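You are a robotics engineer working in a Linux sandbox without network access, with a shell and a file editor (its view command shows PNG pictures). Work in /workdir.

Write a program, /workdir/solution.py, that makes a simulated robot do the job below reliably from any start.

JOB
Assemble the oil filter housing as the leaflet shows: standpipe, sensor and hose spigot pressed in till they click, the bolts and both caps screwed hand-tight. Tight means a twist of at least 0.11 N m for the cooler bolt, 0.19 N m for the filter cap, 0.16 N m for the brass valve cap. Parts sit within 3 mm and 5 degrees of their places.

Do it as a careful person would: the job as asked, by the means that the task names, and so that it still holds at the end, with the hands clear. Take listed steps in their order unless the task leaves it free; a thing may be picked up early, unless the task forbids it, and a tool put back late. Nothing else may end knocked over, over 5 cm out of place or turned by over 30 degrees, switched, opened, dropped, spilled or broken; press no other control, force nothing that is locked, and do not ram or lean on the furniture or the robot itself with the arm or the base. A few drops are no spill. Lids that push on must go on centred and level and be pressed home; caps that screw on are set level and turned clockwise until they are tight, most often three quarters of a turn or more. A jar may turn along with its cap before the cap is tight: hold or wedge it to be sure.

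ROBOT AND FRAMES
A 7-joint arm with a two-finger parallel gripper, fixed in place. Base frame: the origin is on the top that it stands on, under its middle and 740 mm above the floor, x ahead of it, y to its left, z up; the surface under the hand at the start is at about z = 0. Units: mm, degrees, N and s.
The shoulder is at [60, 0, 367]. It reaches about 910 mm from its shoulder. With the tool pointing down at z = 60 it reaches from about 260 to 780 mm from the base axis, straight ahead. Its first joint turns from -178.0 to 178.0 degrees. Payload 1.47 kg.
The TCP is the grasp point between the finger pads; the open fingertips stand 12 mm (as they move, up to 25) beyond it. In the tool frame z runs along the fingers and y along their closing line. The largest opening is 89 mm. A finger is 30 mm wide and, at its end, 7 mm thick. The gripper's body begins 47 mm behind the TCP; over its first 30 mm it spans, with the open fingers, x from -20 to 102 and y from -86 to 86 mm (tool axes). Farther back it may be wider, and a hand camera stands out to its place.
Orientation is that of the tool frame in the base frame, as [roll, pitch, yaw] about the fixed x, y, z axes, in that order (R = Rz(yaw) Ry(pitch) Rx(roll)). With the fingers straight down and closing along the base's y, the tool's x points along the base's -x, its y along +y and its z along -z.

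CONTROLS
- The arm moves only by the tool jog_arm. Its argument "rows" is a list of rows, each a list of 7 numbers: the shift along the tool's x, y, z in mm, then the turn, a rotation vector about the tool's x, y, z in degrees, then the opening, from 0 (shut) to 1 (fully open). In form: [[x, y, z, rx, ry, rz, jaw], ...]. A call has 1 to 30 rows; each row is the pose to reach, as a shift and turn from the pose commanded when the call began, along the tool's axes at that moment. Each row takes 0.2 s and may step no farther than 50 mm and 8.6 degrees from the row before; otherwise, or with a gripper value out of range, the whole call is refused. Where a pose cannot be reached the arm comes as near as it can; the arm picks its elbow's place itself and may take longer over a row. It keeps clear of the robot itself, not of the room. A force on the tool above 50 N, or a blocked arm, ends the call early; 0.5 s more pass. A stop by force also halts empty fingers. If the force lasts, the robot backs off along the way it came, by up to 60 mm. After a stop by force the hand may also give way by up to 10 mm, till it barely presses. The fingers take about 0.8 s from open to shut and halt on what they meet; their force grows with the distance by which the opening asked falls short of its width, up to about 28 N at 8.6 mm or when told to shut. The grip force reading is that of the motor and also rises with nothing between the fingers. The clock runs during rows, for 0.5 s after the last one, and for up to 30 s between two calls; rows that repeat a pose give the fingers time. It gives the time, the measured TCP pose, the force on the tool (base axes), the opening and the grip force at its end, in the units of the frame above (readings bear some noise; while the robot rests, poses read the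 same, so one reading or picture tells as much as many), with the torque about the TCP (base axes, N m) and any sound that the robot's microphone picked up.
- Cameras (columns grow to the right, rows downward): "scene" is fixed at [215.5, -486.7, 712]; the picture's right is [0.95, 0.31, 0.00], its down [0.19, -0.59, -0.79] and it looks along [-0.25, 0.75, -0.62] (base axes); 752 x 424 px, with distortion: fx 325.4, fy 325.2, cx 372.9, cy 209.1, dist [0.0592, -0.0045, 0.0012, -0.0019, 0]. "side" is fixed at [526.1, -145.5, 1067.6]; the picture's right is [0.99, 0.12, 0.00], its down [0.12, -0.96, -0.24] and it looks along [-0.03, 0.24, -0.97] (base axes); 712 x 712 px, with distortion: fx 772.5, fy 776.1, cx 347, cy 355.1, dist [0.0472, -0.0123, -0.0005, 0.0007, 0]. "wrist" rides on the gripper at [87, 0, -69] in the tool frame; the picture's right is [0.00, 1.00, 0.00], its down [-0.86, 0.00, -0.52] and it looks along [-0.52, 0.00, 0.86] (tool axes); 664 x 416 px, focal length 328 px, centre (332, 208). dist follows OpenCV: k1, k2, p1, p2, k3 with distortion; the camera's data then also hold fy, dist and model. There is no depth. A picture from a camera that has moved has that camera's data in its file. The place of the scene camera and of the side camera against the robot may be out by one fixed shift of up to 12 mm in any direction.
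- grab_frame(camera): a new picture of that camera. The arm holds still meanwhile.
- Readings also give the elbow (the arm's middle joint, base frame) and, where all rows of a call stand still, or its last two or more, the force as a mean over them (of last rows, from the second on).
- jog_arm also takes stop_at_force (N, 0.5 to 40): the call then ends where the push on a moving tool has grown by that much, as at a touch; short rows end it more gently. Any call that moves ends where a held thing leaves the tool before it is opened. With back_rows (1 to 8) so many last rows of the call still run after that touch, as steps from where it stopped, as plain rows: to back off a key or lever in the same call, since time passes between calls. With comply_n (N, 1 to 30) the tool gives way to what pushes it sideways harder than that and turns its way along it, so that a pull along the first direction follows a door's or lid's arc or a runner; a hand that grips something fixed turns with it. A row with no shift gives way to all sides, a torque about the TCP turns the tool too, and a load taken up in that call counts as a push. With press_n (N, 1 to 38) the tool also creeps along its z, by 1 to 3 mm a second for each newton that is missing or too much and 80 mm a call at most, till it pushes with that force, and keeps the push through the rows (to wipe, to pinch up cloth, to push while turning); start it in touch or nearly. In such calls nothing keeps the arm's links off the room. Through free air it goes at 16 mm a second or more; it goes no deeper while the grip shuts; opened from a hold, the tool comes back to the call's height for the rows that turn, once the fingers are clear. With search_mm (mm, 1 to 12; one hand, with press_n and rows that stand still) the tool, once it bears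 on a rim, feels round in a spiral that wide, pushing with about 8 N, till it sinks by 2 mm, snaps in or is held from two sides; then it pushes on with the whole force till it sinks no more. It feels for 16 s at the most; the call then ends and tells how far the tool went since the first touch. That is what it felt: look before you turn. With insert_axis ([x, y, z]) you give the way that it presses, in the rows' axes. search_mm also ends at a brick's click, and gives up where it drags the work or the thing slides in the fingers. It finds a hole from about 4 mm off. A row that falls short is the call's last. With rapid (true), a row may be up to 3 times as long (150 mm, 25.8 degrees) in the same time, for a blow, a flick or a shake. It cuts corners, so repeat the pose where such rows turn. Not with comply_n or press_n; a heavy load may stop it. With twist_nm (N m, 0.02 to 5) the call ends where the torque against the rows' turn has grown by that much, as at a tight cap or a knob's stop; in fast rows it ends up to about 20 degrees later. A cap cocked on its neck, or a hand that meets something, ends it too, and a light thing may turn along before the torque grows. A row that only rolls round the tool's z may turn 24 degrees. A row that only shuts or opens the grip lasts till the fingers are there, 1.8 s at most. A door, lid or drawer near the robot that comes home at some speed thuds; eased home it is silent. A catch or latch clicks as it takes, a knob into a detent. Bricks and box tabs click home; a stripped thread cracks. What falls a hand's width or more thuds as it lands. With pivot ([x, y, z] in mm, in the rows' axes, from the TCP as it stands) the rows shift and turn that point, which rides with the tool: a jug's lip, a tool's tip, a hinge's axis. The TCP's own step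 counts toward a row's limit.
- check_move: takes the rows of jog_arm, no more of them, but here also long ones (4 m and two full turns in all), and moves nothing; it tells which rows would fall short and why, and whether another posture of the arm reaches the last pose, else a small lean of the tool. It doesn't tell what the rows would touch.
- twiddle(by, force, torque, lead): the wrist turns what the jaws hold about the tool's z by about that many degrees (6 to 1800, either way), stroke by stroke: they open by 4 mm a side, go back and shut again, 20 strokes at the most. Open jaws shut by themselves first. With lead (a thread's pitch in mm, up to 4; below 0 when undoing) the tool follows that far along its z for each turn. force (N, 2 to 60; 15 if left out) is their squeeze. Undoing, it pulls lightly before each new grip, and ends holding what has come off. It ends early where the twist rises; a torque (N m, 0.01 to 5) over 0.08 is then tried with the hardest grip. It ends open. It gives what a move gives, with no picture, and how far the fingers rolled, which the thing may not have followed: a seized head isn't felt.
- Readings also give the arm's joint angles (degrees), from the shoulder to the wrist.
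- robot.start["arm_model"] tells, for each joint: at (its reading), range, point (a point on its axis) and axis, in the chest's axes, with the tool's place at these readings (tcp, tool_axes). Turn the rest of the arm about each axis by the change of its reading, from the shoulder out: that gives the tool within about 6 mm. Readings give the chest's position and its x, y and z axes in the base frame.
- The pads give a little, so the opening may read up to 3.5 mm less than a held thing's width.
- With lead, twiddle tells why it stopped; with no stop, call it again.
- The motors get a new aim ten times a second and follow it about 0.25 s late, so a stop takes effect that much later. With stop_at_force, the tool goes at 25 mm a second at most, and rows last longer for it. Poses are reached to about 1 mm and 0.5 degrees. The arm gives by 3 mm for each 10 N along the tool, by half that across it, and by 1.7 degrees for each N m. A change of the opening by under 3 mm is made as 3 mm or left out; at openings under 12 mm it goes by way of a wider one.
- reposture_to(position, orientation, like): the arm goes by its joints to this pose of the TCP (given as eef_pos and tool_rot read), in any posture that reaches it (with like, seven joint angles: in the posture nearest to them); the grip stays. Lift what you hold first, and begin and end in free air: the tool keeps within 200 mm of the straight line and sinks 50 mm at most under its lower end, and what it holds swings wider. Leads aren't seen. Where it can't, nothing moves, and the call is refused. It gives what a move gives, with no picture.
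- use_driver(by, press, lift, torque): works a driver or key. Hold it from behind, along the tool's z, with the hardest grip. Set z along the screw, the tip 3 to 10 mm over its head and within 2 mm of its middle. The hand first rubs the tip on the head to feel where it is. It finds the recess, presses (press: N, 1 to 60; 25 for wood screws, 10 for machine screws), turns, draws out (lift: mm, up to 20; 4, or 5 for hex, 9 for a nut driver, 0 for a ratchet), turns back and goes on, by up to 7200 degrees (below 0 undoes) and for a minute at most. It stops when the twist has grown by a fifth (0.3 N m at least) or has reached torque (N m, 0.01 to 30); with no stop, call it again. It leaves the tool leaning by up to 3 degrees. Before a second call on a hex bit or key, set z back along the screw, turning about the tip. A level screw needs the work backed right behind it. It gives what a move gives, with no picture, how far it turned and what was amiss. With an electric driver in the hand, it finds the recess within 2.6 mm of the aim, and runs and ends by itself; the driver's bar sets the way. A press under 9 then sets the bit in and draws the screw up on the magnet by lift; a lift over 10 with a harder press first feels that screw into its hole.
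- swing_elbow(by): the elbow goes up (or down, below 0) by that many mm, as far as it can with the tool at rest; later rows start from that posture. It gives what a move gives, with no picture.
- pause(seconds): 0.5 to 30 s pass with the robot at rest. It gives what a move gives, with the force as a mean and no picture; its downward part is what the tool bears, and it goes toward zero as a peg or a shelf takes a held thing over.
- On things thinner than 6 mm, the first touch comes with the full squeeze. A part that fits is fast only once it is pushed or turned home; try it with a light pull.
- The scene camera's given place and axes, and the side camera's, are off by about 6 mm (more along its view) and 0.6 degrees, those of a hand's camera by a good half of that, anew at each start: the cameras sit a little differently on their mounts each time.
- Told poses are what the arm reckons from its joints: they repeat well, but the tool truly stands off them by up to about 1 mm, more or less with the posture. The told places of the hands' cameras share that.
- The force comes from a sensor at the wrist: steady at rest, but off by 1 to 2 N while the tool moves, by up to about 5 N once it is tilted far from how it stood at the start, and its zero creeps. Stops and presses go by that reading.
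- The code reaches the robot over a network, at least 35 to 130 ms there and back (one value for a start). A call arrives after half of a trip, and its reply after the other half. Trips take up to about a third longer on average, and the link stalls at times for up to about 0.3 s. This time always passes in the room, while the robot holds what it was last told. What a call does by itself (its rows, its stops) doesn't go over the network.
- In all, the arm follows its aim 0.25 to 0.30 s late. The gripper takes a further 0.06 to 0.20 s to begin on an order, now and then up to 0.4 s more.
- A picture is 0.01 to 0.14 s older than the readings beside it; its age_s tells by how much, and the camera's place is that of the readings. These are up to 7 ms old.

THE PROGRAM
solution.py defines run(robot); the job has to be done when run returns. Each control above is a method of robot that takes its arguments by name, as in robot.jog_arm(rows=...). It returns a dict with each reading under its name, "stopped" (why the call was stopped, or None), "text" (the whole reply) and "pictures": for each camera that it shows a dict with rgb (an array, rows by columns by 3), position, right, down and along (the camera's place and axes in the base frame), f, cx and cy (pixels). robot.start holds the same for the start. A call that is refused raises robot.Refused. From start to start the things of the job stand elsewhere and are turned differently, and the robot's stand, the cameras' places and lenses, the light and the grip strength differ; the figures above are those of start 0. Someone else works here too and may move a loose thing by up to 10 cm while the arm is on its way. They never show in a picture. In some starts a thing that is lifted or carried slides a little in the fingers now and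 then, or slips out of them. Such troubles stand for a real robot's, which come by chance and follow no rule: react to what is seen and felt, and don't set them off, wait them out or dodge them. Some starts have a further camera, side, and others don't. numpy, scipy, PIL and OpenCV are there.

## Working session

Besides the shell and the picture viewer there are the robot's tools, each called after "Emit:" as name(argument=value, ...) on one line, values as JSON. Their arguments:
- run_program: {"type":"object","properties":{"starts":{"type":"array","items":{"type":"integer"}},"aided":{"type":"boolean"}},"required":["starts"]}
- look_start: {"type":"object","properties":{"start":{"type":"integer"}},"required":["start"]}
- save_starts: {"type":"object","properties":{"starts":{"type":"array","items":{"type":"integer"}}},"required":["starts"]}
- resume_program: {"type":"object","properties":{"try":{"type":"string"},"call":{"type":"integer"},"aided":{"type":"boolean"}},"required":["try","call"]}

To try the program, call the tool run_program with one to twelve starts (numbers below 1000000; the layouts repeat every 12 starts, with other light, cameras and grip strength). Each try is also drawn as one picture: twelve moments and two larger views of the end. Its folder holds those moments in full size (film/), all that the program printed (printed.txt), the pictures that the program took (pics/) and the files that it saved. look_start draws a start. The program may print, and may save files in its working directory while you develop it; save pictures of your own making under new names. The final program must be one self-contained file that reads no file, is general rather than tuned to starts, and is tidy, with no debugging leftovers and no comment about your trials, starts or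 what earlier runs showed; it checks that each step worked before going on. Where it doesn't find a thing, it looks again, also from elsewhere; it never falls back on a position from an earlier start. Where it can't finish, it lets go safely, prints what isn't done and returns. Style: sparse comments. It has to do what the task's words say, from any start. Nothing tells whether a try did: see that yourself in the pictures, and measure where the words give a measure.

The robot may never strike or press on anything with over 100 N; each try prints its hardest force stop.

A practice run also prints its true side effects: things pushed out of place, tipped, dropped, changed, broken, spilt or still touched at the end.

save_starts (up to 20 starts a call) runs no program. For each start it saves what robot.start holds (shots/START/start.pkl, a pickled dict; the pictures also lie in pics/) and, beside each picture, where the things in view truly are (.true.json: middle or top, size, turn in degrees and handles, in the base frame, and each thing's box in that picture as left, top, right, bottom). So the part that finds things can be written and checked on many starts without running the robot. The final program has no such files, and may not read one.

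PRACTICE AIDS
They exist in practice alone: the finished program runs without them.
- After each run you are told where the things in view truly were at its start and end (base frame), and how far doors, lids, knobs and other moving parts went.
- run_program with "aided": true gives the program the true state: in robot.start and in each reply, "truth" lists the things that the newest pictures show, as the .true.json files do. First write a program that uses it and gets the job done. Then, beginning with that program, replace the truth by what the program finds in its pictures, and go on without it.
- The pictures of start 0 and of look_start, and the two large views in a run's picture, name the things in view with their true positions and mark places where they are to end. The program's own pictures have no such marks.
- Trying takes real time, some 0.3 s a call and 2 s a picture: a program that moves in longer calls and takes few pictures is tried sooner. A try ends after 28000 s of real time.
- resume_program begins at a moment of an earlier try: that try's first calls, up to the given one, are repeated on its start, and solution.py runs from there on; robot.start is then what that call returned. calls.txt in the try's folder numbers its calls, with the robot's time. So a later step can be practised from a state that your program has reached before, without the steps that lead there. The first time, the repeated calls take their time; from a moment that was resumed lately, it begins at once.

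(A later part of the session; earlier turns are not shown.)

```bash
cd /workdir && cat src/h_plan.py
```

```text
# ---------------------------------------------------------------- choosing grips

# The stretch of each part's axis that may be gripped, and its width there.
GRIPPED = {
    "orange seal": (0, 14, 21), "green seal": (0, 14, 17), "cooler": (14, 47, 57), "bolt": (20, 30, 14),
    "sensor": (24, 42, 17.6), "spigot": (17, 48, 18), "standpipe": (15, 75, 20.2), "piston": (0, 20, 14),
    "spring": (0, 19, 13), "brass cap": (11, 44, 26), "filter": (0, 72, 47), "filter cap": (15, 63, 58.5),
}
PAD = (15.5, 40.0)


class Grip:
    """A way to hold a part: its pose in the tool's frame, and how wide the fingers stand."""

    def __init__(self, held, width, cost=0.0):
        self.held, self.width, self.cost = held, width, cost

    def tool_poses(self, part, spins):
        R = part.R @ about(UP, np.asarray(spins, float)) @ self.held.R.T
        return part.pos - R @ self.held.pos, R

    def reach_down(self):
        """The lowest height along the part's axis to which the fingertips reach."""
        corners = np.array([(x, 0, tip_of(self.width)) for x in (-PAD[0], PAD[0])])
        return float(((corners - self.held.pos) @ self.held.axis).min())


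def grips(part, floor, lowest, leans, lengthwise=False, most=7):
    """Grips across a part's axis whose fingertips stay above the floor and above that height on the part."""
    low, high, width = GRIPPED[part.kind]
    width = 2 * COOLER_BLOCK[0] if lengthwise else width
    tip, out = tip_of(width), []
    heights, step = np.linspace(low, high, int(high - low) + 1), 0.5 if part.kind == "bolt" else 1.5 if high - low < 35 else 3
    wider = [] if part.kind == "cooler" else [
        (s, b) for (s0, r0), (s1, r1) in zip(PROFILES[part.kind], PROFILES[part.kind][1:]) if min(r0, r1) > width / 2 + 1
        for s in np.linspace(s0, s1, 4) for b in np.linspace(-1, 1, 9) * np.sqrt(min(r0, r1) ** 2 - width ** 2 / 4)]
    wider = np.array(wider or [(1e3, 0)])
    for lean in leans:
        R = turn(EY * (180 - lean))
        along, across = R[[0, 2], 2], R[[0, 2], 0]
        s, b = (a.ravel() for a in np.meshgrid(np.arange(low - 14, high + 16, step),
                                               np.arange(-30, 30.1, 1 if width < 30 else 3)))
        foot = (0, tip) - s[:, None] * along - b[:, None] * across

        def inside(points, margin):
            x, z = np.moveaxis(foot[:, None] + points[:, :1] * along + points[:, 1:] * across, -1, 0)
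            return (np.abs(x) < PAD[0] + margin) & (z < tip + margin) & (z > tip - PAD[1] - margin)

        touch = inside(np.column_stack([heights, 0 * heights]), -1.5)
        length = touch.sum(1)
        centre = touch @ heights / np.maximum(length, 1)
        edge = np.array([PAD[0], -PAD[0]])
        corner_s, corner_b = s[:, None] + edge * along[0], b[:, None] + edge * across[0]
        side = np.sign(across[1] + 1e-9) * np.sqrt(max(0.0, 1 - part.axis[2] ** 2))
        over = (part.pos[2] + corner_s * part.axis[2] - corner_b * side).min(1) - floor
        x, z = (foot + centre[:, None] * along).T
        cost = (2.5 * np.maximum(0, 1 - length / min(18, high - low)) + 4 * np.maximum(0, 1 - (tip - z) / min(12, width / 2))
                + np.abs(x) / 40 + np.abs(centre - part.length / 2) / 60 + np.maximum(0, 2.2 - over) * 0.4
                + np.maximum(0, lowest[1] - corner_s.min(1)) * 0.12)
        good = (length >= 7) & (over > 1.0) & (corner_s.min(1) > lowest[0]) & ~inside(wider, 1.3).any(1)
        taken = []
        for i in np.flatnonzero(good)[np.argsort(cost[good])]:
            if all(norm(foot[i] - foot[j]) > max(3.5, (high - low) / 7) for j in taken):
                grip = Grip(Part(part.kind, (foot[i, 0], 0, foot[i, 1]), R @ turn(UP * 90 * lengthwise)), width, cost[i] + lengthwise)
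                if min((s.distance(BODY_BALLS[:, :3]) - BODY_BALLS[:, 3]).min() for s in grip.held.solids()) > 3:
                    out.append(grip)
                taken.append(i)
                if len(taken) == most:
                    break
    return out


def pinches(part, rng, count, daring):
    """Random tool poses at which the pads close on a round part's sides or ends: p, R, width and cost."""
    profile = np.array(PROFILES[part.kind])
    heights = np.arange(0.5, part.length, 1.0)
    radii = np.interp(heights, *profile.T)
    ends = (rng.random(count) < 0.3) & part.lying & (part.length < OPEN - 4)
    skew, tilt, roll, x, y = rng.uniform(-1, 1, (5, count)) * np.array([(22, 48, 28, 16, 5)]).T * daring
    yaw = yaw_of(part.axis) + 90 * ends + 180 * rng.integers(2, size=count) if part.lying else rng.uniform(0, 360, count)
    R = about(UP, yaw + skew) @ turn(EY * 180) @ about(EY, tilt) @ about(EX, roll)
    station = np.where(ends, part.length / 2, rng.uniform(0, part.length, count))
    depth = 2 + rng.random(count) ** 2 * part.radius
    origin = part.pos + part.axis * station[:, None] - (R @ np.column_stack([x, y, -depth])[..., None])[..., 0]
    line = (part.pos + part.axis * heights[:, None] - origin[:, None]) @ R
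    outside = np.hypot(np.maximum(np.abs(line[..., 0]) - PAD[0], 0), np.maximum(line[..., 2], 0))
    covered = (np.abs(line[..., 0]) < PAD[0] - 1) & (line[..., 2] < -1.9)
    radius = (radii * covered).max(1)
    touch = covered & (radii > radius[:, None] - 1.3)
    bulge = np.sqrt(np.maximum(0, radii ** 2 - np.maximum(outside - 1, 0) ** 2)) * (outside < 12)
    sides = touch.any(1) & (bulge.max(1) < radius + 1.3)
    good = np.where(ends, covered[:, 0] & covered[:, -1], sides)
    width = np.where(ends, np.ceil(part.length + part.radius * np.abs(np.radians(skew)) + 0.5), 2 * np.round(radius))
    reach = np.where(ends, 0, np.abs(touch @ heights / np.maximum(touch.sum(1), 1) - part.length / 2))
    cost = (np.abs(tilt) / 50 + np.abs(roll) / 15 + np.abs(skew) / 10 + np.abs(y) / 6 + 5 / depth + reach / 30
            + np.where(ends, 0.6 + (x / 12) ** 2, 3 / np.maximum(touch.sum(1), 2)))
    good &= width < OPEN - 2
    tips = np.array([tip_of(w) for w in width[good]])
    return origin[good] - R[good, :, 2] * tips[:, None], R[good], width[good], cost[good]


def pose_costs(p, R, solids):
    """What it costs the arm to reach each pose; infinite where it cannot."""
    out = np.full(len(p), np.inf)
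    for i in range(0, len(p), 200):
        q, cost = postures(p[i:i + 200], R[i:i + 200], 12.0)
        rows, best = np.arange(len(q))[:, None], np.argsort(cost, 1)[:, :10:2]
        q, cost = q[rows, best], cost[rows, best]
        some = np.isfinite(cost)
        if some.any():
            room = arm_clearance(q[some], solids)
            cost[some] += np.where(room > 3, (30 - room) / 15, np.inf)
        out[i:i + 200] = cost.min(1)
    return out


def tightness(room, least):
    return np.where(room > least, 1.5 / (np.maximum(room, least) + 0.3), np.inf)


def opening_costs(p, R, width, solids, own=()):
    """How tight it is for the open hand at each pose, and the opening to come in with."""
    cost, openings = np.full(len(p), np.inf), np.zeros(len(p))
    for extra, penalty in ((16, 0.0), (8, 0.8)) + ((24, 0.2), (5, 1.5)) * bool(own):
        opening = min(OPEN, width + extra)
        tried = tightness(hand_clearance(p, R, hand_balls(opening), solids), 0.7) + penalty
        if own:
            balls = finger_balls(opening)
            points = balls[:, :3] @ np.swapaxes(R, 1, 2) + p[:, None]
            tried += tightness(np.min([s.distance(points) - balls[:, 3] for s in own], (0, 2)), 0.8)
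        openings, cost = np.where(tried < cost, opening, openings), np.minimum(tried, cost)
    return cost, openings


class Move:
    """A straight way in: the tool's orientation, its points from high to deep, and the posture at the first."""

    def __init__(self, grip, R, points, q, opening=None, cost=0.0):
        self.grip, self.R, self.points, self.q, self.opening, self.cost = grip, R, points, q, opening, cost


def cost_of(move):
    return np.inf if move is None else move.cost


class Planner:
    """Chooses grips and ways for the hand."""

    def __init__(self, arm, world):
        self.arm, self.world = arm, world

    def supposing(self, gone, added=()):
        return Planner(self.arm, self.world.changed(gone, added))

    def way_in(self, p, R, gap, held, solids, rise=0.0, straight=8.0):
        """Points from over the clutter down to a pose, and the posture to begin in, or None.

        The last stretch is straight down. The way is free both with the held part and with that part left at its end.
        """
        hand, empty = hand_balls(gap, held), hand_balls(gap)
        lowest = p[2] + (hand[:, :3] @ R[2] - hand[:, 3]).min()
        height = max(HEADROOM + 8 - lowest, rise + 12, 45)
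        inward = unit((SHOULDER - p) * (1, 1, 0))
        ways = [UP, unit(UP - R[:, 2]), UP + inward * 0.5, UP - inward * 0.5, unit(UP * 0.4 - R[:, 2]), UP - inward]
        left = [] if held is None else held.moved(p + R @ held.pos, R @ held.R).solids()
        for way in ways:
            turning = p + UP * straight
            points = np.array([turning + way * (height - straight) / max(way[2], 0.55), turning, p])
            points = np.vstack([points[0], (points[0] + turning) / 2, points[1:]])
            dense = np.vstack([np.linspace(a, b, 8) for a, b in zip(points, points[1:])])
            room = hand_clearance(dense, R[None], empty, solids + left)
            laden = hand_clearance(dense[:16 if rise else None], R[None], hand, solids)
            if room.min() < min(room[-1] - 0.3, 2.5) or laden.min() < min(laden[-1] - 0.3, 2.0) or laden[0] < 5:
                continue
            found = line_posture(points, R, solids, self.arm.q)
            if found is not None:
                return points, found[0][0]
        return None

    def depth(self, grip, seat):
        """How far short of its seat a part has to be let go for the fingers to stay above the rim."""
        return max(0.0, seat.rim + 1.2 - seat.part.pos[2] - grip.reach_down())

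    def placings(self, grip, seat, solids, spins):
        p, R = grip.tool_poses(seat.part, spins)
        p = p + UP * self.depth(grip, seat)
        room = np.minimum(*(hand_clearance(p, R, hand_balls(gap), solids) for gap in (grip.width, min(OPEN, grip.width + 8))))
        return p, R, tightness(room, 0.6)

    def place(self, grip, seat, without=()):
        """The way to bring a part held in that grip to its seat, or None."""
        solids = self.world.solids(without)
        p, R, cost = self.placings(grip, seat, solids, np.arange(0, 360, 7.5 if seat.round else 180))
        some = np.isfinite(cost)
        cost[some] += pose_costs(p[some], R[some], solids)
        for i in np.argsort(cost)[:min(10, np.isfinite(cost).sum())]:
            rise = max(0.0, seat.mouth - seat.part.pos[2] - self.depth(grip, seat))
            lowest = (p[i] + R[i] @ grip.held.pos)[2]
            way = self.way_in(p[i], R[i], min(OPEN, grip.width + 8), grip.held, solids, max(rise, HEADROOM - lowest), rise + 8)
            if way is not None:
                return Move(grip, R[i], *way)
        return None

    def access(self, kind, seat):
        """What it costs to bring a part that lies in the open to a seat; infinite if that cannot be done."""
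        part = resting(kind, np.zeros(3), 0, frame(heading(0, LYING[kind]), UP), 0)
        free, solids = seat.rim + 1.2 - seat.part.pos[2], self.world.solids()
        best = np.inf
        for grip in grips(part, 0, (free - seat.least, free), (76, 83, 90), most=2):
            p, R, cost = self.placings(grip, seat, solids, np.arange(0, 360, 15))
            some = np.isfinite(cost)
            if some.any():
                best = min(best, grip.cost + (cost[some] + pose_costs(p[some], R[some], solids)).min())
        return best

    def overhead(self, part, tips, gap, turning=False):
        """The way straight down over a part till the fingertips are at that height, and how far the hand can roll there."""
        p = np.array([*part.pos[:2], tips + tip_of(gap)])
        solids = self.world.solids([other for other in self.world.parts if norm((other.pos - part.pos)[:2]) < 4])
        R = about(-UP, np.arange(0, 360, 10.0)) @ turn(EY * 180)
        room = hand_clearance(p, R, hand_balls(gap), solids)
        points = p + np.outer([max(60, part.pos[2] + part.length + 35 - tips), 30, 10, 0], UP)
        options = []
        for i in np.flatnonzero(room > 0.3):
            ahead = np.roll(room, -i) > 0.3
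            arc = 360 if ahead.all() else min(90, 10 * (ahead.argmin() - 1))
            if turning and arc < 30:
                continue
            found = line_posture(points, R[i], solids, self.arm.q, lambda q: turning * ((q[:, 6] + 20) / 60) ** 2)
            if found is not None:
                options.append((Move(None, R[i], points, found[0][0], gap, found[1] + 3 / room[i] + turning * 300 / max(arc, 1)), arc))
        if not options:
            raise Failed(f"the hand cannot get over the {part.kind}")
        return min(options, key=lambda o: o[0].cost)

    def pick(self, part, seat, plumb=False):
        """The way to take a part so that it can then be brought to its seat, or None."""
        solids, lying = self.world.solids([part]), part.lying
        if lying:
            part.R = frame(part.axis, UP)
        floor = self.world.floor(part.pos + part.axis * np.mean(GRIPPED[part.kind][:2]))
        free = seat.rim + 1.2 - seat.part.pos[2]
        leans = (48, 55, 62, 69, 76, 83, 90, 94, 98) if lying else (0,) if plumb else (0, 12, -12, 24, -24, 35, -35, 45, -45, 58)
        spins = (0, 12, -12, 180, 192, 168) if lying else np.arange(0, 360, 15 if seat.round else 180)
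        choice = grips(part, floor, (free - seat.least, free), leans)
        if not seat.round:
            choice += grips(part, floor, (free - seat.least, free), leans, True)
        options, arm_costs = [], {}

        def arm_cost(key, p, R, cost):
            known = arm_costs.setdefault(key, np.full(len(p), np.nan))
            some = np.isfinite(cost) & np.isnan(known)
            known[some] = pose_costs(p[some], R[some], solids)
            return np.where(np.isfinite(cost), cost + known, np.inf)

        for grip in choice:
            lean = round(np.degrees(np.arctan2(grip.held.axis[0], -grip.held.axis[2])))
            key = (lean, grip.width) if seat.round else grip
            p, R = grip.tool_poses(part, spins)
            cost, openings = opening_costs(p, R, grip.width, solids)
            cost = arm_cost(("pick", key), p, R, cost + np.abs(R[:, 2, 1]) * 4)
            if np.isfinite(cost).any():
                there = arm_cost(("place", key), *self.placings(grip, seat, solids, np.arange(0, 360, 15 if seat.round else 180)))
                cost += there.min() + grip.cost + (0 if lying else abs(lean) / 30)
                options += [(cost[i], grip, p[i], R[i], openings[i]) for i in np.argsort(cost)[:3] if np.isfinite(cost[i])]
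        placeable = {}
        for cost, grip, p, R, opening in sorted(options, key=lambda o: o[0])[:40 if seat.round else 150]:
            way = self.way_in(p, R, opening, grip.held, solids) if placeable.get(grip, True) else None
            if way is not None and grip not in placeable:
                placeable[grip] = self.place(grip, seat, [part])
            if way is not None and placeable[grip]:
                return Move(grip, R, *way, opening, cost)
        return None

    def snatch(self, part):
        """The way to take a round part merely to move it, or None."""
        solids, options = self.world.solids([part]), []
        near = [s for s in solids if s.distance(part.middle) < 240]
        for batch in range(14):
            p, R, width, cost = pinches(part, self.arm.rng, 1500, min(1.0, 0.35 + 0.2 * batch))
            for size in np.unique(width):
                i = np.flatnonzero(width == size)
                i = i[hand_clearance(p[i], R[i], finger_balls(min(OPEN, size + 5)), near, 2.0) > 0.7]
                i = i[np.argsort(cost[i])[:150]]
                if len(i):
                    tight, openings = opening_costs(p[i], R[i], size, near, part.solids())
                    total = cost[i] + tight
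                    free = np.isfinite(total)
                    total[free] += pose_costs(p[i][free], R[i][free], solids)
                    options += [(c, size, p[j], R[j], o) for c, j, o in zip(total, i, openings) if np.isfinite(c)]
            if len(options) > 25 and min(o[0] for o in options) < 2.5 + batch / 2:
                break
        for cost, width, p, R, opening in sorted(options, key=lambda o: o[0])[:60]:
            grip = Grip(Part(part.kind, R.T @ (part.pos - p), R.T @ part.R), width)
            way = self.way_in(p, R, opening, grip.held, solids)
            if way is not None:
                return Move(grip, R, *way, opening, cost)
        return None

    def hindrance(self, part, seat):
        """What it costs to get a part to its seat, by way of a free spot if it lies."""
        if part.lying:
            return max(self.access(part.kind, seat), cost_of(self.snatch(part)))
        return cost_of(self.pick(part, seat))

    def blockers(self, part, seat):
        """The loose parts that keep the hand from a part or from its seat."""
        def gap(other):
            return min(norm(other.middle - part.middle), norm(other.middle - seat.part.pos))

        near = [p for p in self.world.parts if not (p.fitted or p is part or p.kind in (*RACK_SEATS, "cooler")) and gap(p) < 330]
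        if not near or self.hindrance(part, seat) < 10 or self.supposing(near).hindrance(part, seat) > 8:
            return []
        for other in sorted(near, key=gap, reverse=True):
            rest = [p for p in near if p is not other]
            if self.supposing(rest).hindrance(part, seat) < 8:
                near = rest
        return near

    def free_spots(self, part, count=4):
        """Clear places on the bench within easy reach, best first."""
        world = self.world
        spots = world.housing.at(level_grid((-330, -235), (401, 150), 24, 12).reshape(-1, 3))
        room = np.min([s.distance(spots) for s in world.solids([part])], 0) - part.length / 2
        cost = (((norm((spots - SHOULDER)[:, :2]) - 430) / 170) ** 2 + 70 / np.maximum(room, 1)
                + norm(spots - world.housing.origin) / 500)
        taken = []
        for i in np.argsort(cost)[:(room > 35).sum()]:
            if room[i] > 35 and all(norm(spots[i] - t) > 90 for t in taken):
                taken.append(spots[i])
        return [spot * (1, 1, 0) for spot in taken[:count]]

    def lay_down(self, part, move, seats, spots=()):
        """The way to put a part down where it can be taken well for one of the seats, or None."""
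        solids, best = self.world.solids([part]), (np.inf, None)
        balls = part.balls()
        sink = ((balls[:, :3] @ part.R[2]) - balls[:, 3]).min() + part.pos[2]
        for spot in spots or self.free_spots(part):
            for yaw in range(0, 360, 40):
                T = turn(UP * yaw)
                laid = part.moved(spot + T @ (part.pos - part.middle * (1, 1, 0)) - UP * sink, T @ part.R)
                R = T @ move.R
                p = laid.pos - R @ move.grip.held.pos + UP
                hand = hand_balls(min(OPEN, move.grip.width + 16))
                p[2] += max(0.0, 1.2 - (p[2] + (hand[:, :3] @ R[2] - hand[:, 3]).min()))
                way = self.way_in(p, R, min(OPEN, move.grip.width + 16), move.grip.held, solids)
                if way is None:
                    continue
                laid = settled(laid)
                cost = min([cost_of(self.supposing([part], [laid]).pick(laid, seat)) for seat in seats] + [99.0])
                if cost < best[0]:
                    best = (cost, Move(move.grip, R, *way, None, cost))
            if best[0] < 7:
                break
        return best[1]

    def drag(self, part):
        """The way to press the shut fingertips on a part, and the shift that draws it into the open; or None."""
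        solids, rng = self.world.solids([part]), self.arm.rng
        near = [s for s in solids if s.distance(part.middle) < 320]
        low, high, width = GRIPPED[part.kind]
        top = part.pos + part.axis * (low + high) / 2 + UP * width / 2 if part.lying else part.middle + UP * part.length / 2
        tilt = rng.uniform(-45, 45, 1200) * (np.arange(1200) % 2)
        R = about(UP, rng.uniform(0, 360, 1200)) @ turn(EY * 180) @ about(EY, tilt)
        x = np.where(tilt == 0, rng.uniform(-11, 11, 1200), -14.5 * np.sign(R[:, 2, 0]))
        p = top - (R @ np.column_stack([x, rng.uniform(-3, 3, 1200), 0 * x + tip_of(0)])[..., None])[..., 0]
        hand = hand_balls(0.0)
        cost = tightness(hand_clearance(p, R, hand, near), 0.7) + np.abs(tilt) / 30 + np.abs(x) / 25
        some = np.flatnonzero(np.isfinite(cost))
        cost[some] += pose_costs(p[some], R[some], solids)
        some = np.argsort(cost)[:min(60, np.isfinite(cost).sum())]
        for shift in self.drags(part, near)[:8]:
            for i in some:
                line = np.linspace(p[i], p[i] + shift, 9)
                if hand_clearance(line, R[i][None], hand, near).min() > 0.7 and np.isfinite(pose_costs(line[-1:], R[i][None], solids)[0]):
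                    way = self.way_in(p[i], R[i], 0.0, None, solids)
                    if way is not None:
                        return Move(None, R[i], *way, 0.0, cost[i]), shift
        return None

    def drags(self, part, solids):
        """Level shifts along which a part can slide, best first."""
        balls, options = part.balls(), []
        centres = balls[:, :3] @ part.R.T + part.pos + UP * 2
        walls = [s for s in solids if s.centre[2] + s.reach[2] > centres[:, 2].min()]
        here = clearance(centres, balls[:, 3], solids).min()

        def plight(shift):
            room = min([(s.distance(centres + shift) - balls[:, 3]).min() for s in walls] + [30])
            return 25 / (max(room, -2) + 5) + max(0.0, norm((part.middle + shift - SHOULDER)[:2]) - 690) / 35

        for yaw, length in itertools.product(range(0, 360, 15), (30, 50, 75)):
            shift = heading(yaw_of(part.axis) + yaw) * length
            path = centres + np.linspace(0, 1, 12)[1:, None, None] * shift
            gain = plight(shift * 0) - plight(shift)
            if clearance(path, balls[:, 3], solids).min() > min(here, 0) - 1:
                rolling = part.lying * abs(np.sin(np.radians(yaw)))
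                options.append((2 * rolling + length / 100 + 3 * (gain < 0.3) - gain + self.arm.rng.random() / 2, shift))
        return [shift for _, shift in sorted(options, key=lambda o: o[0])]
```

```bash
cd /workdir && cat src/j_job.py
```

```text
# ---------------------------------------------------------------- the job

ORDER = (*SEALS, "cooler", "bolt", "sensor", "spigot", "standpipe", "piston", "spring", "brass cap", "filter", "filter cap")

# How far under their width the fingers are told to close on soft parts.
SOFT = {"orange seal": 7, "green seal": 5, "spring": 3}

# How far above its rest a part may be stopped and still be in its seat.
SLACK = {"orange seal": 9, "green seal": 9, "cooler": 9.5, "bolt": 7, "sensor": 5, "spigot": 5, "standpipe": 4, "piston": 6.5,
         "spring": 4, "brass cap": 6, "filter": 6, "filter cap": 5}
SLIDE = 5.0

# Pressed parts: the most force, and whether they click.
PRESSES = {"sensor": (43, True), "spigot": (43, True), "standpipe": (43, True), "cooler": (10, False), "filter": (12, False)}

# The width and the height at which the piston is pinched upright: by its stub, and again under the spring.
PINCHES = {"piston": (7, 66), "spring": (14, 55)}

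# Screwed parts: pitch, torque, and the width and height on the part at which the fingertips hold it.
THREADS = {"bolt": (1.25, 0.16, 14, 21.5), "brass cap": (1.5, 0.23, 26, 25), "filter cap": (3.0, 0.27, 32, 71.5)}


class Job:
    def __init__(self, robot):
        self.world = World()
        self.arm = Arm(robot, self.world)
        self.scout = Scout(self.arm, self.world)
        self.planner = Planner(self.arm, self.world)
        self.taken, self.fetches = None, 0

    def assemble(self):
        if self.world.housing is None:
            self.scout.take_stock(self.scout.find_station())
        for kind in ORDER:
            troubles = 0
            for _ in range(12 * NEEDED[kind] + 6):
                if not self.world.open_seats(kind) or troubles > 6 + 2 * NEEDED[kind]:
                    break
                try:
                    self.advance(kind)
                except Failed as trouble:
                    print(f"{kind}: {trouble}")
                    say("TROUBLE", kind, trouble)  #DBG
                    troubles += 1
                    self.recover(trouble)
            if self.world.open_seats(kind):
                raise Failed(f"the {kind} could not be fitted")

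    def advance(self, kind):
        """Take one part to its seat and fasten it, or else bring one to where that can be done."""
        planner = self.planner
        parts, seats = self.scout.locate(kind), self.world.open_seats(kind)
        target = stage = seats[0]
        if kind == "bolt" and len(seats) > 1:
            # The tilted hand cannot reach every hole; a bolt then waits in another one to be taken from above.
            costs = [planner.access(kind, seat) for seat in seats]
            target = seats[np.argmax(costs)]
            stage = target if max(costs) < min(costs) + 3 else seats[np.argmin(costs)]
        for part, seat in itertools.product(parts, seats):
            if seat.holds(part):
                part.pos[:2] = seat.part.pos[:2] if seat.round else part.pos[:2]
                waiting = seat is not target and stage is not target and part.misses < 2
                goal = target if waiting else seat
                move = planner.pick(part, goal, True) if waiting or part.setbacks > 1 else None
                return self.fasten(self.insert(self.take(part, move, seat.round), goal) if move else part, goal if move else seat)
        plans = []
        for part in parts:
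            for seat in self.next_seats(part, stage if part.lying else target) if part.misses < 2 else ():
                move = planner.pick(part, seat)
                if move is not None and move.cost < 7.5 + 2 * self.fetches + 20 * (not part.lying):
                    plans.append((move.cost - 5 * (not part.lying) + 2 * part.misses, part, seat, move))
        if not plans:
            return self.fetch(parts, stage)
        cost, part, seat, move = min(plans, key=lambda p: p[0])
        say("PLAN", kind, round(cost, 1), "lean", round(angle(move.grip.held.axis, -UP)), "to", self.world.housing.local(seat.part.pos), "stage" * (seat is not target))  #DBG
        placed = self.insert(self.take(part, move), seat)
        self.fetches = 0
        if seat is target:
            self.fasten(placed, seat)

    def next_seats(self, part, seat):
        """Where a part is to go next: one that has fallen over is stood up first."""
        return self.world.stands(part.kind) if part.lying and part.kind not in USUALLY_LYING else [seat]

    def fetch(self, parts, seat):
        """Move a part that cannot be taken well where it lies."""
        planner = self.planner
        self.fetches += 1
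        moves = [(planner.snatch(p) if p.kind != "cooler" and p.axis[2] > -0.7 and p.misses < 4 else None, p) for p in parts]
        move, part = min(moves, key=lambda m: (m[0].cost if m[0] else 20) + 2 * m[1].misses)
        if any(self.clear_way(part, goal) for goal in self.next_seats(part, seat)[:1]):
            return
        plan = planner.drag(part) if cost_of(move) > 4 + 2 * self.fetches or self.fetches % 3 == 0 else None
        if plan is not None and part.misses < 6:
            say("DRAG", part.kind, plan[1], round(plan[0].cost, 1))  #DBG
            return self.drag(part, *plan)
        if move is None:
            self.scout.doubt(part)
            raise Failed("the part is out of the hand's reach")
        say("SNATCH", part.kind, round(move.cost, 1), "width", move.grip.width, move.opening, move.grip.held.middle)  #DBG
        self.take(part, move)
        self.put_down(seat)

    def clear_way(self, part, seat):
        """Move a loose part aside that keeps the hand from a part or from its seat. Tells whether there was one."""
        planner = self.planner
        blockers = planner.blockers(part, seat)
        for other in blockers:
            say("BLOCKER", other.kind, "of", part.kind, len(blockers))  #DBG
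            if not self.scout.inspect(other):
                self.scout.lose(other)
                return True
            move = planner.snatch(other) if other.misses < 3 else None
            if move is None:
                continue
            moved = [other.posed(spot + UP * other.middle[2], other.R) for spot in planner.free_spots(other, 10)]
            spots = [p.middle * (1, 1, 0) for p in moved if planner.supposing(blockers, [p]).hindrance(part, seat) < 9]
            if spots:
                self.take(other, move)
                self.put_down(self.world.open_seats(other.kind)[0], spots[:4])
                return True
        return False

    def approach(self, part, move, seated=False):
        """Go over a part, see that it is still there, and shift the move to where it is now."""
        arm = self.arm
        wide = min(OPEN, max(move.opening + 30, 50))
        arm.set_gap(wide if arm_clearance(move.q[None], self.world.solids(), hand_balls(wide))[0] > 5 else move.opening)
        arm.go(move.q)
        arm.slide(move.points[0], move.R)
        part.inspected = False
        found = self.scout.confirm(part, arm.view())
        if found is None and not part.misses:
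            part.misses += 0.5
            raise Failed("the part is not seen where it was")
        part.misses += 1
        if found is not None and not seated:
            T = found.R @ part.R.T if part.kind == "cooler" else swing(part.axis, found.axis)
            move.R, move.points = T @ move.R, move.points + (found.middle + T @ (move.points[-1] - part.middle) - move.points[-1])
            part.pos, part.R = found.pos, found.R
        arm.opening = move.opening
        arm.slide(move.points[0], move.R, rest=3)

    def descend(self, move, step=3.0, force=5.0):
        """Follow a move down. Returns how far above its end the tool was stopped."""
        arm = self.arm
        if not arm.lower(move.points[2], 5.0, 7.0):
            arm.lower(move.points[3], step, force)
        return arm.p[2] - move.points[3][2]

    def take(self, part, move, seated=False):
        """Grip a part and lift it."""
        arm, width = self.arm, move.grip.width
        self.approach(part, move, seated)
        if self.descend(move) > 2.5:
            arm.back_out(move)
            self.scout.review(part.middle)
            raise Failed("the fingers met something on the way down")
        p, R = arm.p, arm.R
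        arm.set_gap(width - SOFT.get(part.kind, width))
        say("shut", arm.gap, "of", width, arm.reply["finger_force"], arm.force, "at", p - move.points[3])  #DBG
        if not max(width - 4.5 - 2 * (part.kind in SOFT), arm.opening + 0.7) < arm.gap < width + 3:
            if arm.gap < arm.opening + 0.7:
                self.scout.doubt(part)
            arm.set_gap(max(move.opening, arm.gap + 6))
            arm.back_out(move)
            raise Failed("the fingers did not close on the part")
        if seated and part.kind in THREADS and arm.lower(move.points[2], 1.5, 6.0):
            # It has caught its thread.
            arm.slide(p)
            reply = arm.call("twiddle", by=-1800, lead=-THREADS[part.kind][0])
            say("undone", reply["stopped"], reply.get("fingers rolled"), arm.p - p, arm.gap, arm.q)  #DBG
            arm.aim = (arm.p, arm.R)
            arm.set_gap(0)
            p, R = np.array([*arm.p[:2], p[2]]), arm.R
        held = Part(part.kind, R.T @ (part.pos - p), R.T @ part.R)
        if abs(held.axis[1]) < 0.7:
            middle = held.middle * (1, 0, 1)
            held.R = swing(held.axis, held.axis * (1, 0, 1)) @ held.R
            held.pos = middle - held.axis * held.length / 2
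        grip = Grip(held, arm.gap)
        self.world.parts.remove(part)
        arm.load, arm.clicked, self.taken = held, False, (part, Move(grip, R, move.points, move.q))
        arm.back_out(move)
        say("lifted", arm.gap, arm.force)  #DBG
        return grip

    def let_go(self, move):
        arm = self.arm
        arm.relax()
        held, arm.load = arm.load, None
        part = held.moved(arm.p + arm.R @ held.pos, arm.R @ held.R)
        arm.set_gap(max(arm.gap, GRIPPED[held.kind][2] * (held.kind in SOFT)) + 8.5)
        arm.back_out(move)
        return part

    def put_down(self, seat, spots=()):
        """Lay the held part on a free spot, the way it lay when it was taken."""
        arm, (part, taking) = self.arm, self.taken
        move = self.planner.lay_down(part, taking, self.next_seats(part, seat), spots)
        if move is None:
            raise Failed("there is no free spot on the bench")
        arm.go(move.q)
        arm.slide(move.points[0], move.R)
        short = self.descend(move, 2.0, 4.0)
        part = self.let_go(move)
        say("put down", round(short, 1), part.middle, move.cost)  #DBG
        self.world.parts.append(settled(part))

    def drag(self, part, move, shift):
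        """Press the shut fingertips on a part and slide it."""
        arm = self.arm
        self.approach(part, move)
        move.points[3, 2] -= 4
        if self.descend(move, 1.0, 3.0) < 10:
            self.bear_down(16 if part.kind == "cooler" else 4.5, lambda: arm.p[2] < move.points[3][2] - 1)
            arm.slide(arm.aim[0] + shift, step=3, stop_at_force=25)
            say("dragged", arm.reply["stopped"], arm.force)  #DBG
            move.points += (arm.p - move.points[3]) * (1, 1, 0)
        arm.back_out(move)
        self.scout.lose(part, (part.middle + arm.p) / 2)

    def insert(self, grip, seat):
        """Bring the held part to its seat and let it go there."""
        arm, kind = self.arm, grip.held.kind
        move = self.planner.place(grip, seat)
        if move is None:
            raise Failed("there is no way to the seat with this grip")
        arm.go(move.q)
        arm.slide(move.points[0], move.R)
        if abs(arm.gap - grip.width) > 2.5:
            raise Failed("the part has shifted in the fingers")
        check_hold(self, seat)  #DBG
        short = self.descend(move, 1.5, 3.0 if kind in SOFT else 5.0)
        say("inserted", kind, "short", round(short, 1), "foot", self.world.housing.local(arm.p + arm.R @ grip.held.pos), arm.force)  #DBG
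        if SLACK[kind] < short < seat.mouth - seat.part.pos[2] + 9 and seat.mouth and kind not in (*SEALS, "cooler"):
            short = self.hop_round(move) if kind == "bolt" else self.rub_round(move)
            say("searched", round(short, 1), self.world.housing.local(arm.p + arm.R @ grip.held.pos), arm.force, arm.reply["stopped"])  #DBG
        if short > SLACK[kind]:
            arm.relax()
            arm.back_out(move)
            raise Failed("the part did not go into its seat")
        if kind == "piston" and seat.mouth:
            self.bear_down(15, lambda: arm.p[2] < move.points[3][2] + 0.2)
        self.let_go(move)
        part = seat.part.moved(seat.part.pos, seat.part.R)
        self.world.parts.append(part)
        return part

    def hop_round(self, move):
        """Set the held bolt down on places round the aim till it sinks in. Returns how far it is short."""
        arm, ahead = self.arm, turn(UP * yaw_of(move.R[:, 2]))
        above = arm.p[2] + 2.5
        for offset in np.vstack([ring(6)[[0, 3, 1, 4, 5, 2]], ring(11) * 2]) @ ahead.T * 1.7:
            end = move.points[3] + offset
            arm.jog([(np.array([*xy[:2], above]), move.R) for xy in (arm.aim[0], end, end)])
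            arm.lower(end, 1.2, 4.0)
            if arm.p[2] - end[2] < SLACK["bolt"]:
                break
        return arm.p[2] - end[2]

    def rub_round(self, move):
        """Rub the held part round the aim till it sinks in. Returns how far it is short."""
        arm = self.arm
        stop = arm.jog([arm.aim] * 3, press_n=9, search_mm=6, insert_axis=(arm.aim[1].T @ -UP).tolist())
        off = arm.p - move.points[3]
        return off[2] - SLIDE * ("two sides" in (stop or "")) if norm(off[:2]) < 7 else np.inf

    def fasten(self, part, seat):
        """Press or screw a part home, and make sure that it is."""
        kind = part.kind
        part.inspected = False
        part.setbacks += 1
        if kind in THREADS:
            self.screw(part)
        elif kind in SEALS:
            self.push_in(part)
        elif kind in PINCHES:
            self.straighten(part)
        else:
            self.press(part)
        part.pos[2], part.stray = HEIGHTS[kind][1], False
        if kind in (*SEALS, "cooler", "spring"):
            self.see_seated(part, seat)
        part.fitted = True
        say("FITTED", kind, off_truth(self.arm, part), "t", self.arm.reply["t"])  #DBG

    def see_seated(self, part, seat):
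        if not self.scout.inspect(part):
            self.scout.lose(part)
            raise Failed("the part is not in its seat")
        part.inspected = True
        skew = 0 if seat.round else abs((yaw_of(part.R[:, 0]) - self.world.housing.yaw + 90) % 180 - 90)
        say("seated", part.kind, part.pos - seat.part.pos, round(skew, 2))  #DBG
        if norm((part.pos - seat.part.pos)[:2]) > 2 + 0.4 * part.setbacks or skew > 2:
            raise Failed("the part sits askew")

    def come_over(self, part, tips, gap, turning=False):
        arm = self.arm
        move, arc = self.planner.overhead(part, tips, gap, turning)
        arm.set_gap(gap)
        arm.go(move.q)
        arm.slide(move.points[0], move.R)
        return move, arc

    def touch(self, part):
        """Lower the shut fingertips on a part. Returns how far it stands above its home."""
        arm = self.arm
        top = np.array([*part.pos[:2], HEIGHTS[part.kind][1] + part.length + tip_of(0)])
        arm.set_gap(0)
        if arm.gap > 3:
            arm.set_gap(arm.gap + 14)
            return np.inf
        if arm.p[2] < top[2] + 13 or not arm.lower(top + UP * 10, 5.0):
            arm.lower(top - UP * 3.5, 1.0, 3.0)
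        say("top", round(arm.p[2] - top[2], 1))  #DBG
        return arm.p[2] - top[2]

    def bear_down(self, most, done):
        """Push down in small steps till that force is reached or done() holds, giving way to forces from the side."""
        arm, log = self.arm, []
        zero = np.clip(arm.force, -2, 2)
        for _ in range(45):
            if arm.force[2] > most or done():
                break
            stop = arm.slide(arm.aim[0] + (arm.force - zero) * (0.18, 0.18, 0) - UP * (2.0 if arm.force[2] < 12 else 1.3), rest=2)
            log.append(f"{arm.p[2] - tip_of(arm.gap):.1f}:{arm.force[2]:.0f}/{norm(arm.force[:2]):.0f}" + "!" * bool(stop))  #DBG
            if stop:
                break
        say("bear", " ".join(log), "heard" * arm.clicked)  #DBG

    def press(self, part):
        """Press a part home with the shut fingertips."""
        arm = self.arm
        most, clicks = PRESSES[part.kind]
        home = HEIGHTS[part.kind][1] + part.length + tip_of(0)
        move, _ = self.come_over(part, home - tip_of(0) - 1, 0.0)
        if -2 < self.touch(part) < 9:
            self.bear_down(most, lambda: arm.p[2] < home - 2 or (arm.clicked if clicks else arm.p[2] < home + 0.6 and arm.force[2] > 6))
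        firm, aim = arm.force[2] > (most - 4 if clicks else 5), arm.aim[0]
        for offset in ring(4) * 3.5:
            if clicks and firm and not arm.clicked and arm.slide(aim + offset, step=2, rest=1):
                break
        height = arm.p[2] - home
        arm.relax()
        arm.back_out(move)
        clicked = clicks and arm.clicked
        if not (clicked or firm) or not -2 < height < (2.5 if clicked or not clicks else 0.5 + 0.4 * part.setbacks):
            raise Failed("the part did not go home")

    def push_in(self, part):
        """Take a seal by its sides and push it down till it is home; pressed on its top it would only squash."""
        arm, width = self.arm, GRIPPED[part.kind][2]
        top = HEIGHTS[part.kind][1] + part.length
        move, _ = self.come_over(part, DECK + 1.5, width + 8)
        for attempt in range(5):
            height = self.touch(part)
            if attempt == 4 or not 0.9 < height < 7:
                break
            arm.slide(arm.p + UP * 5)
            arm.set_gap(width + 8)
            if not arm.lower(np.array([*part.pos[:2], top + height - 5.5 + tip_of(width)]), 2.0):
                arm.set_gap(0)
                say("pinch", arm.gap)  #DBG
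                self.bear_down(28, lambda: arm.gap < 6 or arm.p[2] - tip_of(arm.gap) < DECK + 1.8)
                arm.relax()
                arm.set_gap(width + 8)
            arm.slide(np.array([*part.pos[:2], top + 10 + tip_of(width)]), step=8, rest=1)
        arm.back_out(move)
        if abs(height) > 2.2:
            part.stray = True
            raise Failed("the part did not go home")

    def straighten(self, part):
        """Pinch the piston from two sides in turn, so that it stands upright; the width tells that it is home."""
        arm, (width, height) = self.arm, PINCHES[part.kind]
        move, arc = self.come_over(part, height, 24.0, True)
        gaps = []
        for roll in (0, min(arc, 90)) * bool(self.descend(move) < 2):
            arm.slide(move.points[3], turn(-UP * roll) @ move.R, rest=1)
            arm.set_gap(width - 3)
            gaps.append(arm.gap)
            arm.set_gap(24)
        say("straightened", gaps)  #DBG
        arm.back_out(move)
        if not gaps or not width - 2.3 < gaps[-1] < width + 2.5:
            raise Failed("the part does not stand in its seat")

    def screw(self, part):
        """Turn a part down till it is tight."""
        arm, kind = self.arm, part.kind
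        pitch, torque, width, height = THREADS[kind]
        rest, home = HEIGHTS[kind][:2]
        move, arc = self.come_over(part, part.pos[2] + height, width + 12, True)
        stop, turns, most = None, 0.0, 0.0
        if self.descend(move) < 2:
            arm.set_gap(0)
            say("screw grip", arm.gap, arm.force, "arc", arc, arm.q)  #DBG
            if width - 4 < arm.gap < width * 1.16 + 2:
                most = (rest - home) / pitch + 2.5
        while turns < most:
            reply = arm.call("twiddle", by=arc, force=15, torque=torque, lead=pitch)
            say("twiddle", reply.get("fingers rolled"), reply["stopped"], arm.p - move.points[3], arm.force, reply["moment"], arm.gap, arm.q[6])  #DBG
            arm.aim, arm.opening, stop = (arm.p, arm.R), arm.gap, reply["stopped"]
            if stop:
                break
            turns += max(reply.get("fingers rolled", arc), arc / 4) / 360
            down = min(turns * pitch, part.pos[2] - home)
            arm.slide(move.points[3] - UP * down, move.R if arc < 360 else swing(arm.R[:, 2], -UP) @ arm.R, rest=1)
        arm.set_gap(width + 12)
        arm.slide(np.array([*part.pos[:2], rest + part.length + 4 + tip_of(0)]), step=10, rest=1)
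        height = self.touch(part) if "twist" in (stop or "") else np.inf
        arm.back_out(move)
        if abs(height) > 2:
            raise Failed("the part did not screw down")

    def recover(self, trouble):
        """Get the hand empty after a step has failed."""
        arm = self.arm
        for _ in range(2):
            if arm.load is not None and isinstance(trouble, Dropped):
                self.scout.lose(arm.load, trouble.where, trouble.spread)
                arm.load = None
                arm.set_gap(arm.gap + 20)
            if arm.load is not None:
                try:
                    self.put_down(self.world.open_seats(arm.load.kind)[-1])
                except Failed as more:
                    trouble = more
        if arm.load is not None:
            raise Failed(f"the {arm.load.kind} could not be put down")

    def leave(self):
        """Take the hand well clear."""
        arm = self.arm
        if arm.load is not None:
            arm.lower(arm.p * (1, 1, 0), 5.0)
            arm.load = None
        arm.set_gap(max(arm.gap + 20, 50))
        arm.slide(arm.aim[0] + UP * np.clip(260 - arm.p[2], 1, 120), stop_at_force=10)


def run(robot):
    job = Job(robot)
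    try:
        resume(job)  #DBG
        job.assemble()
        print("The oil filter housing is assembled.")
    except Failed as trouble:
        left = [kind for kind in ORDER if len(job.world.fitted(kind)) < NEEDED[kind]]
        print(f"Stopped: {trouble}. Not done: {', '.join(left)}.")
    try:
        job.leave()
        say("END cpu", round(time.process_time()), "t", job.arm.reply["t"], "pictures", len(KEPT))  #DBG
    except Failed as trouble:
        print(f"The hand could not be taken clear: {trouble}.")
```

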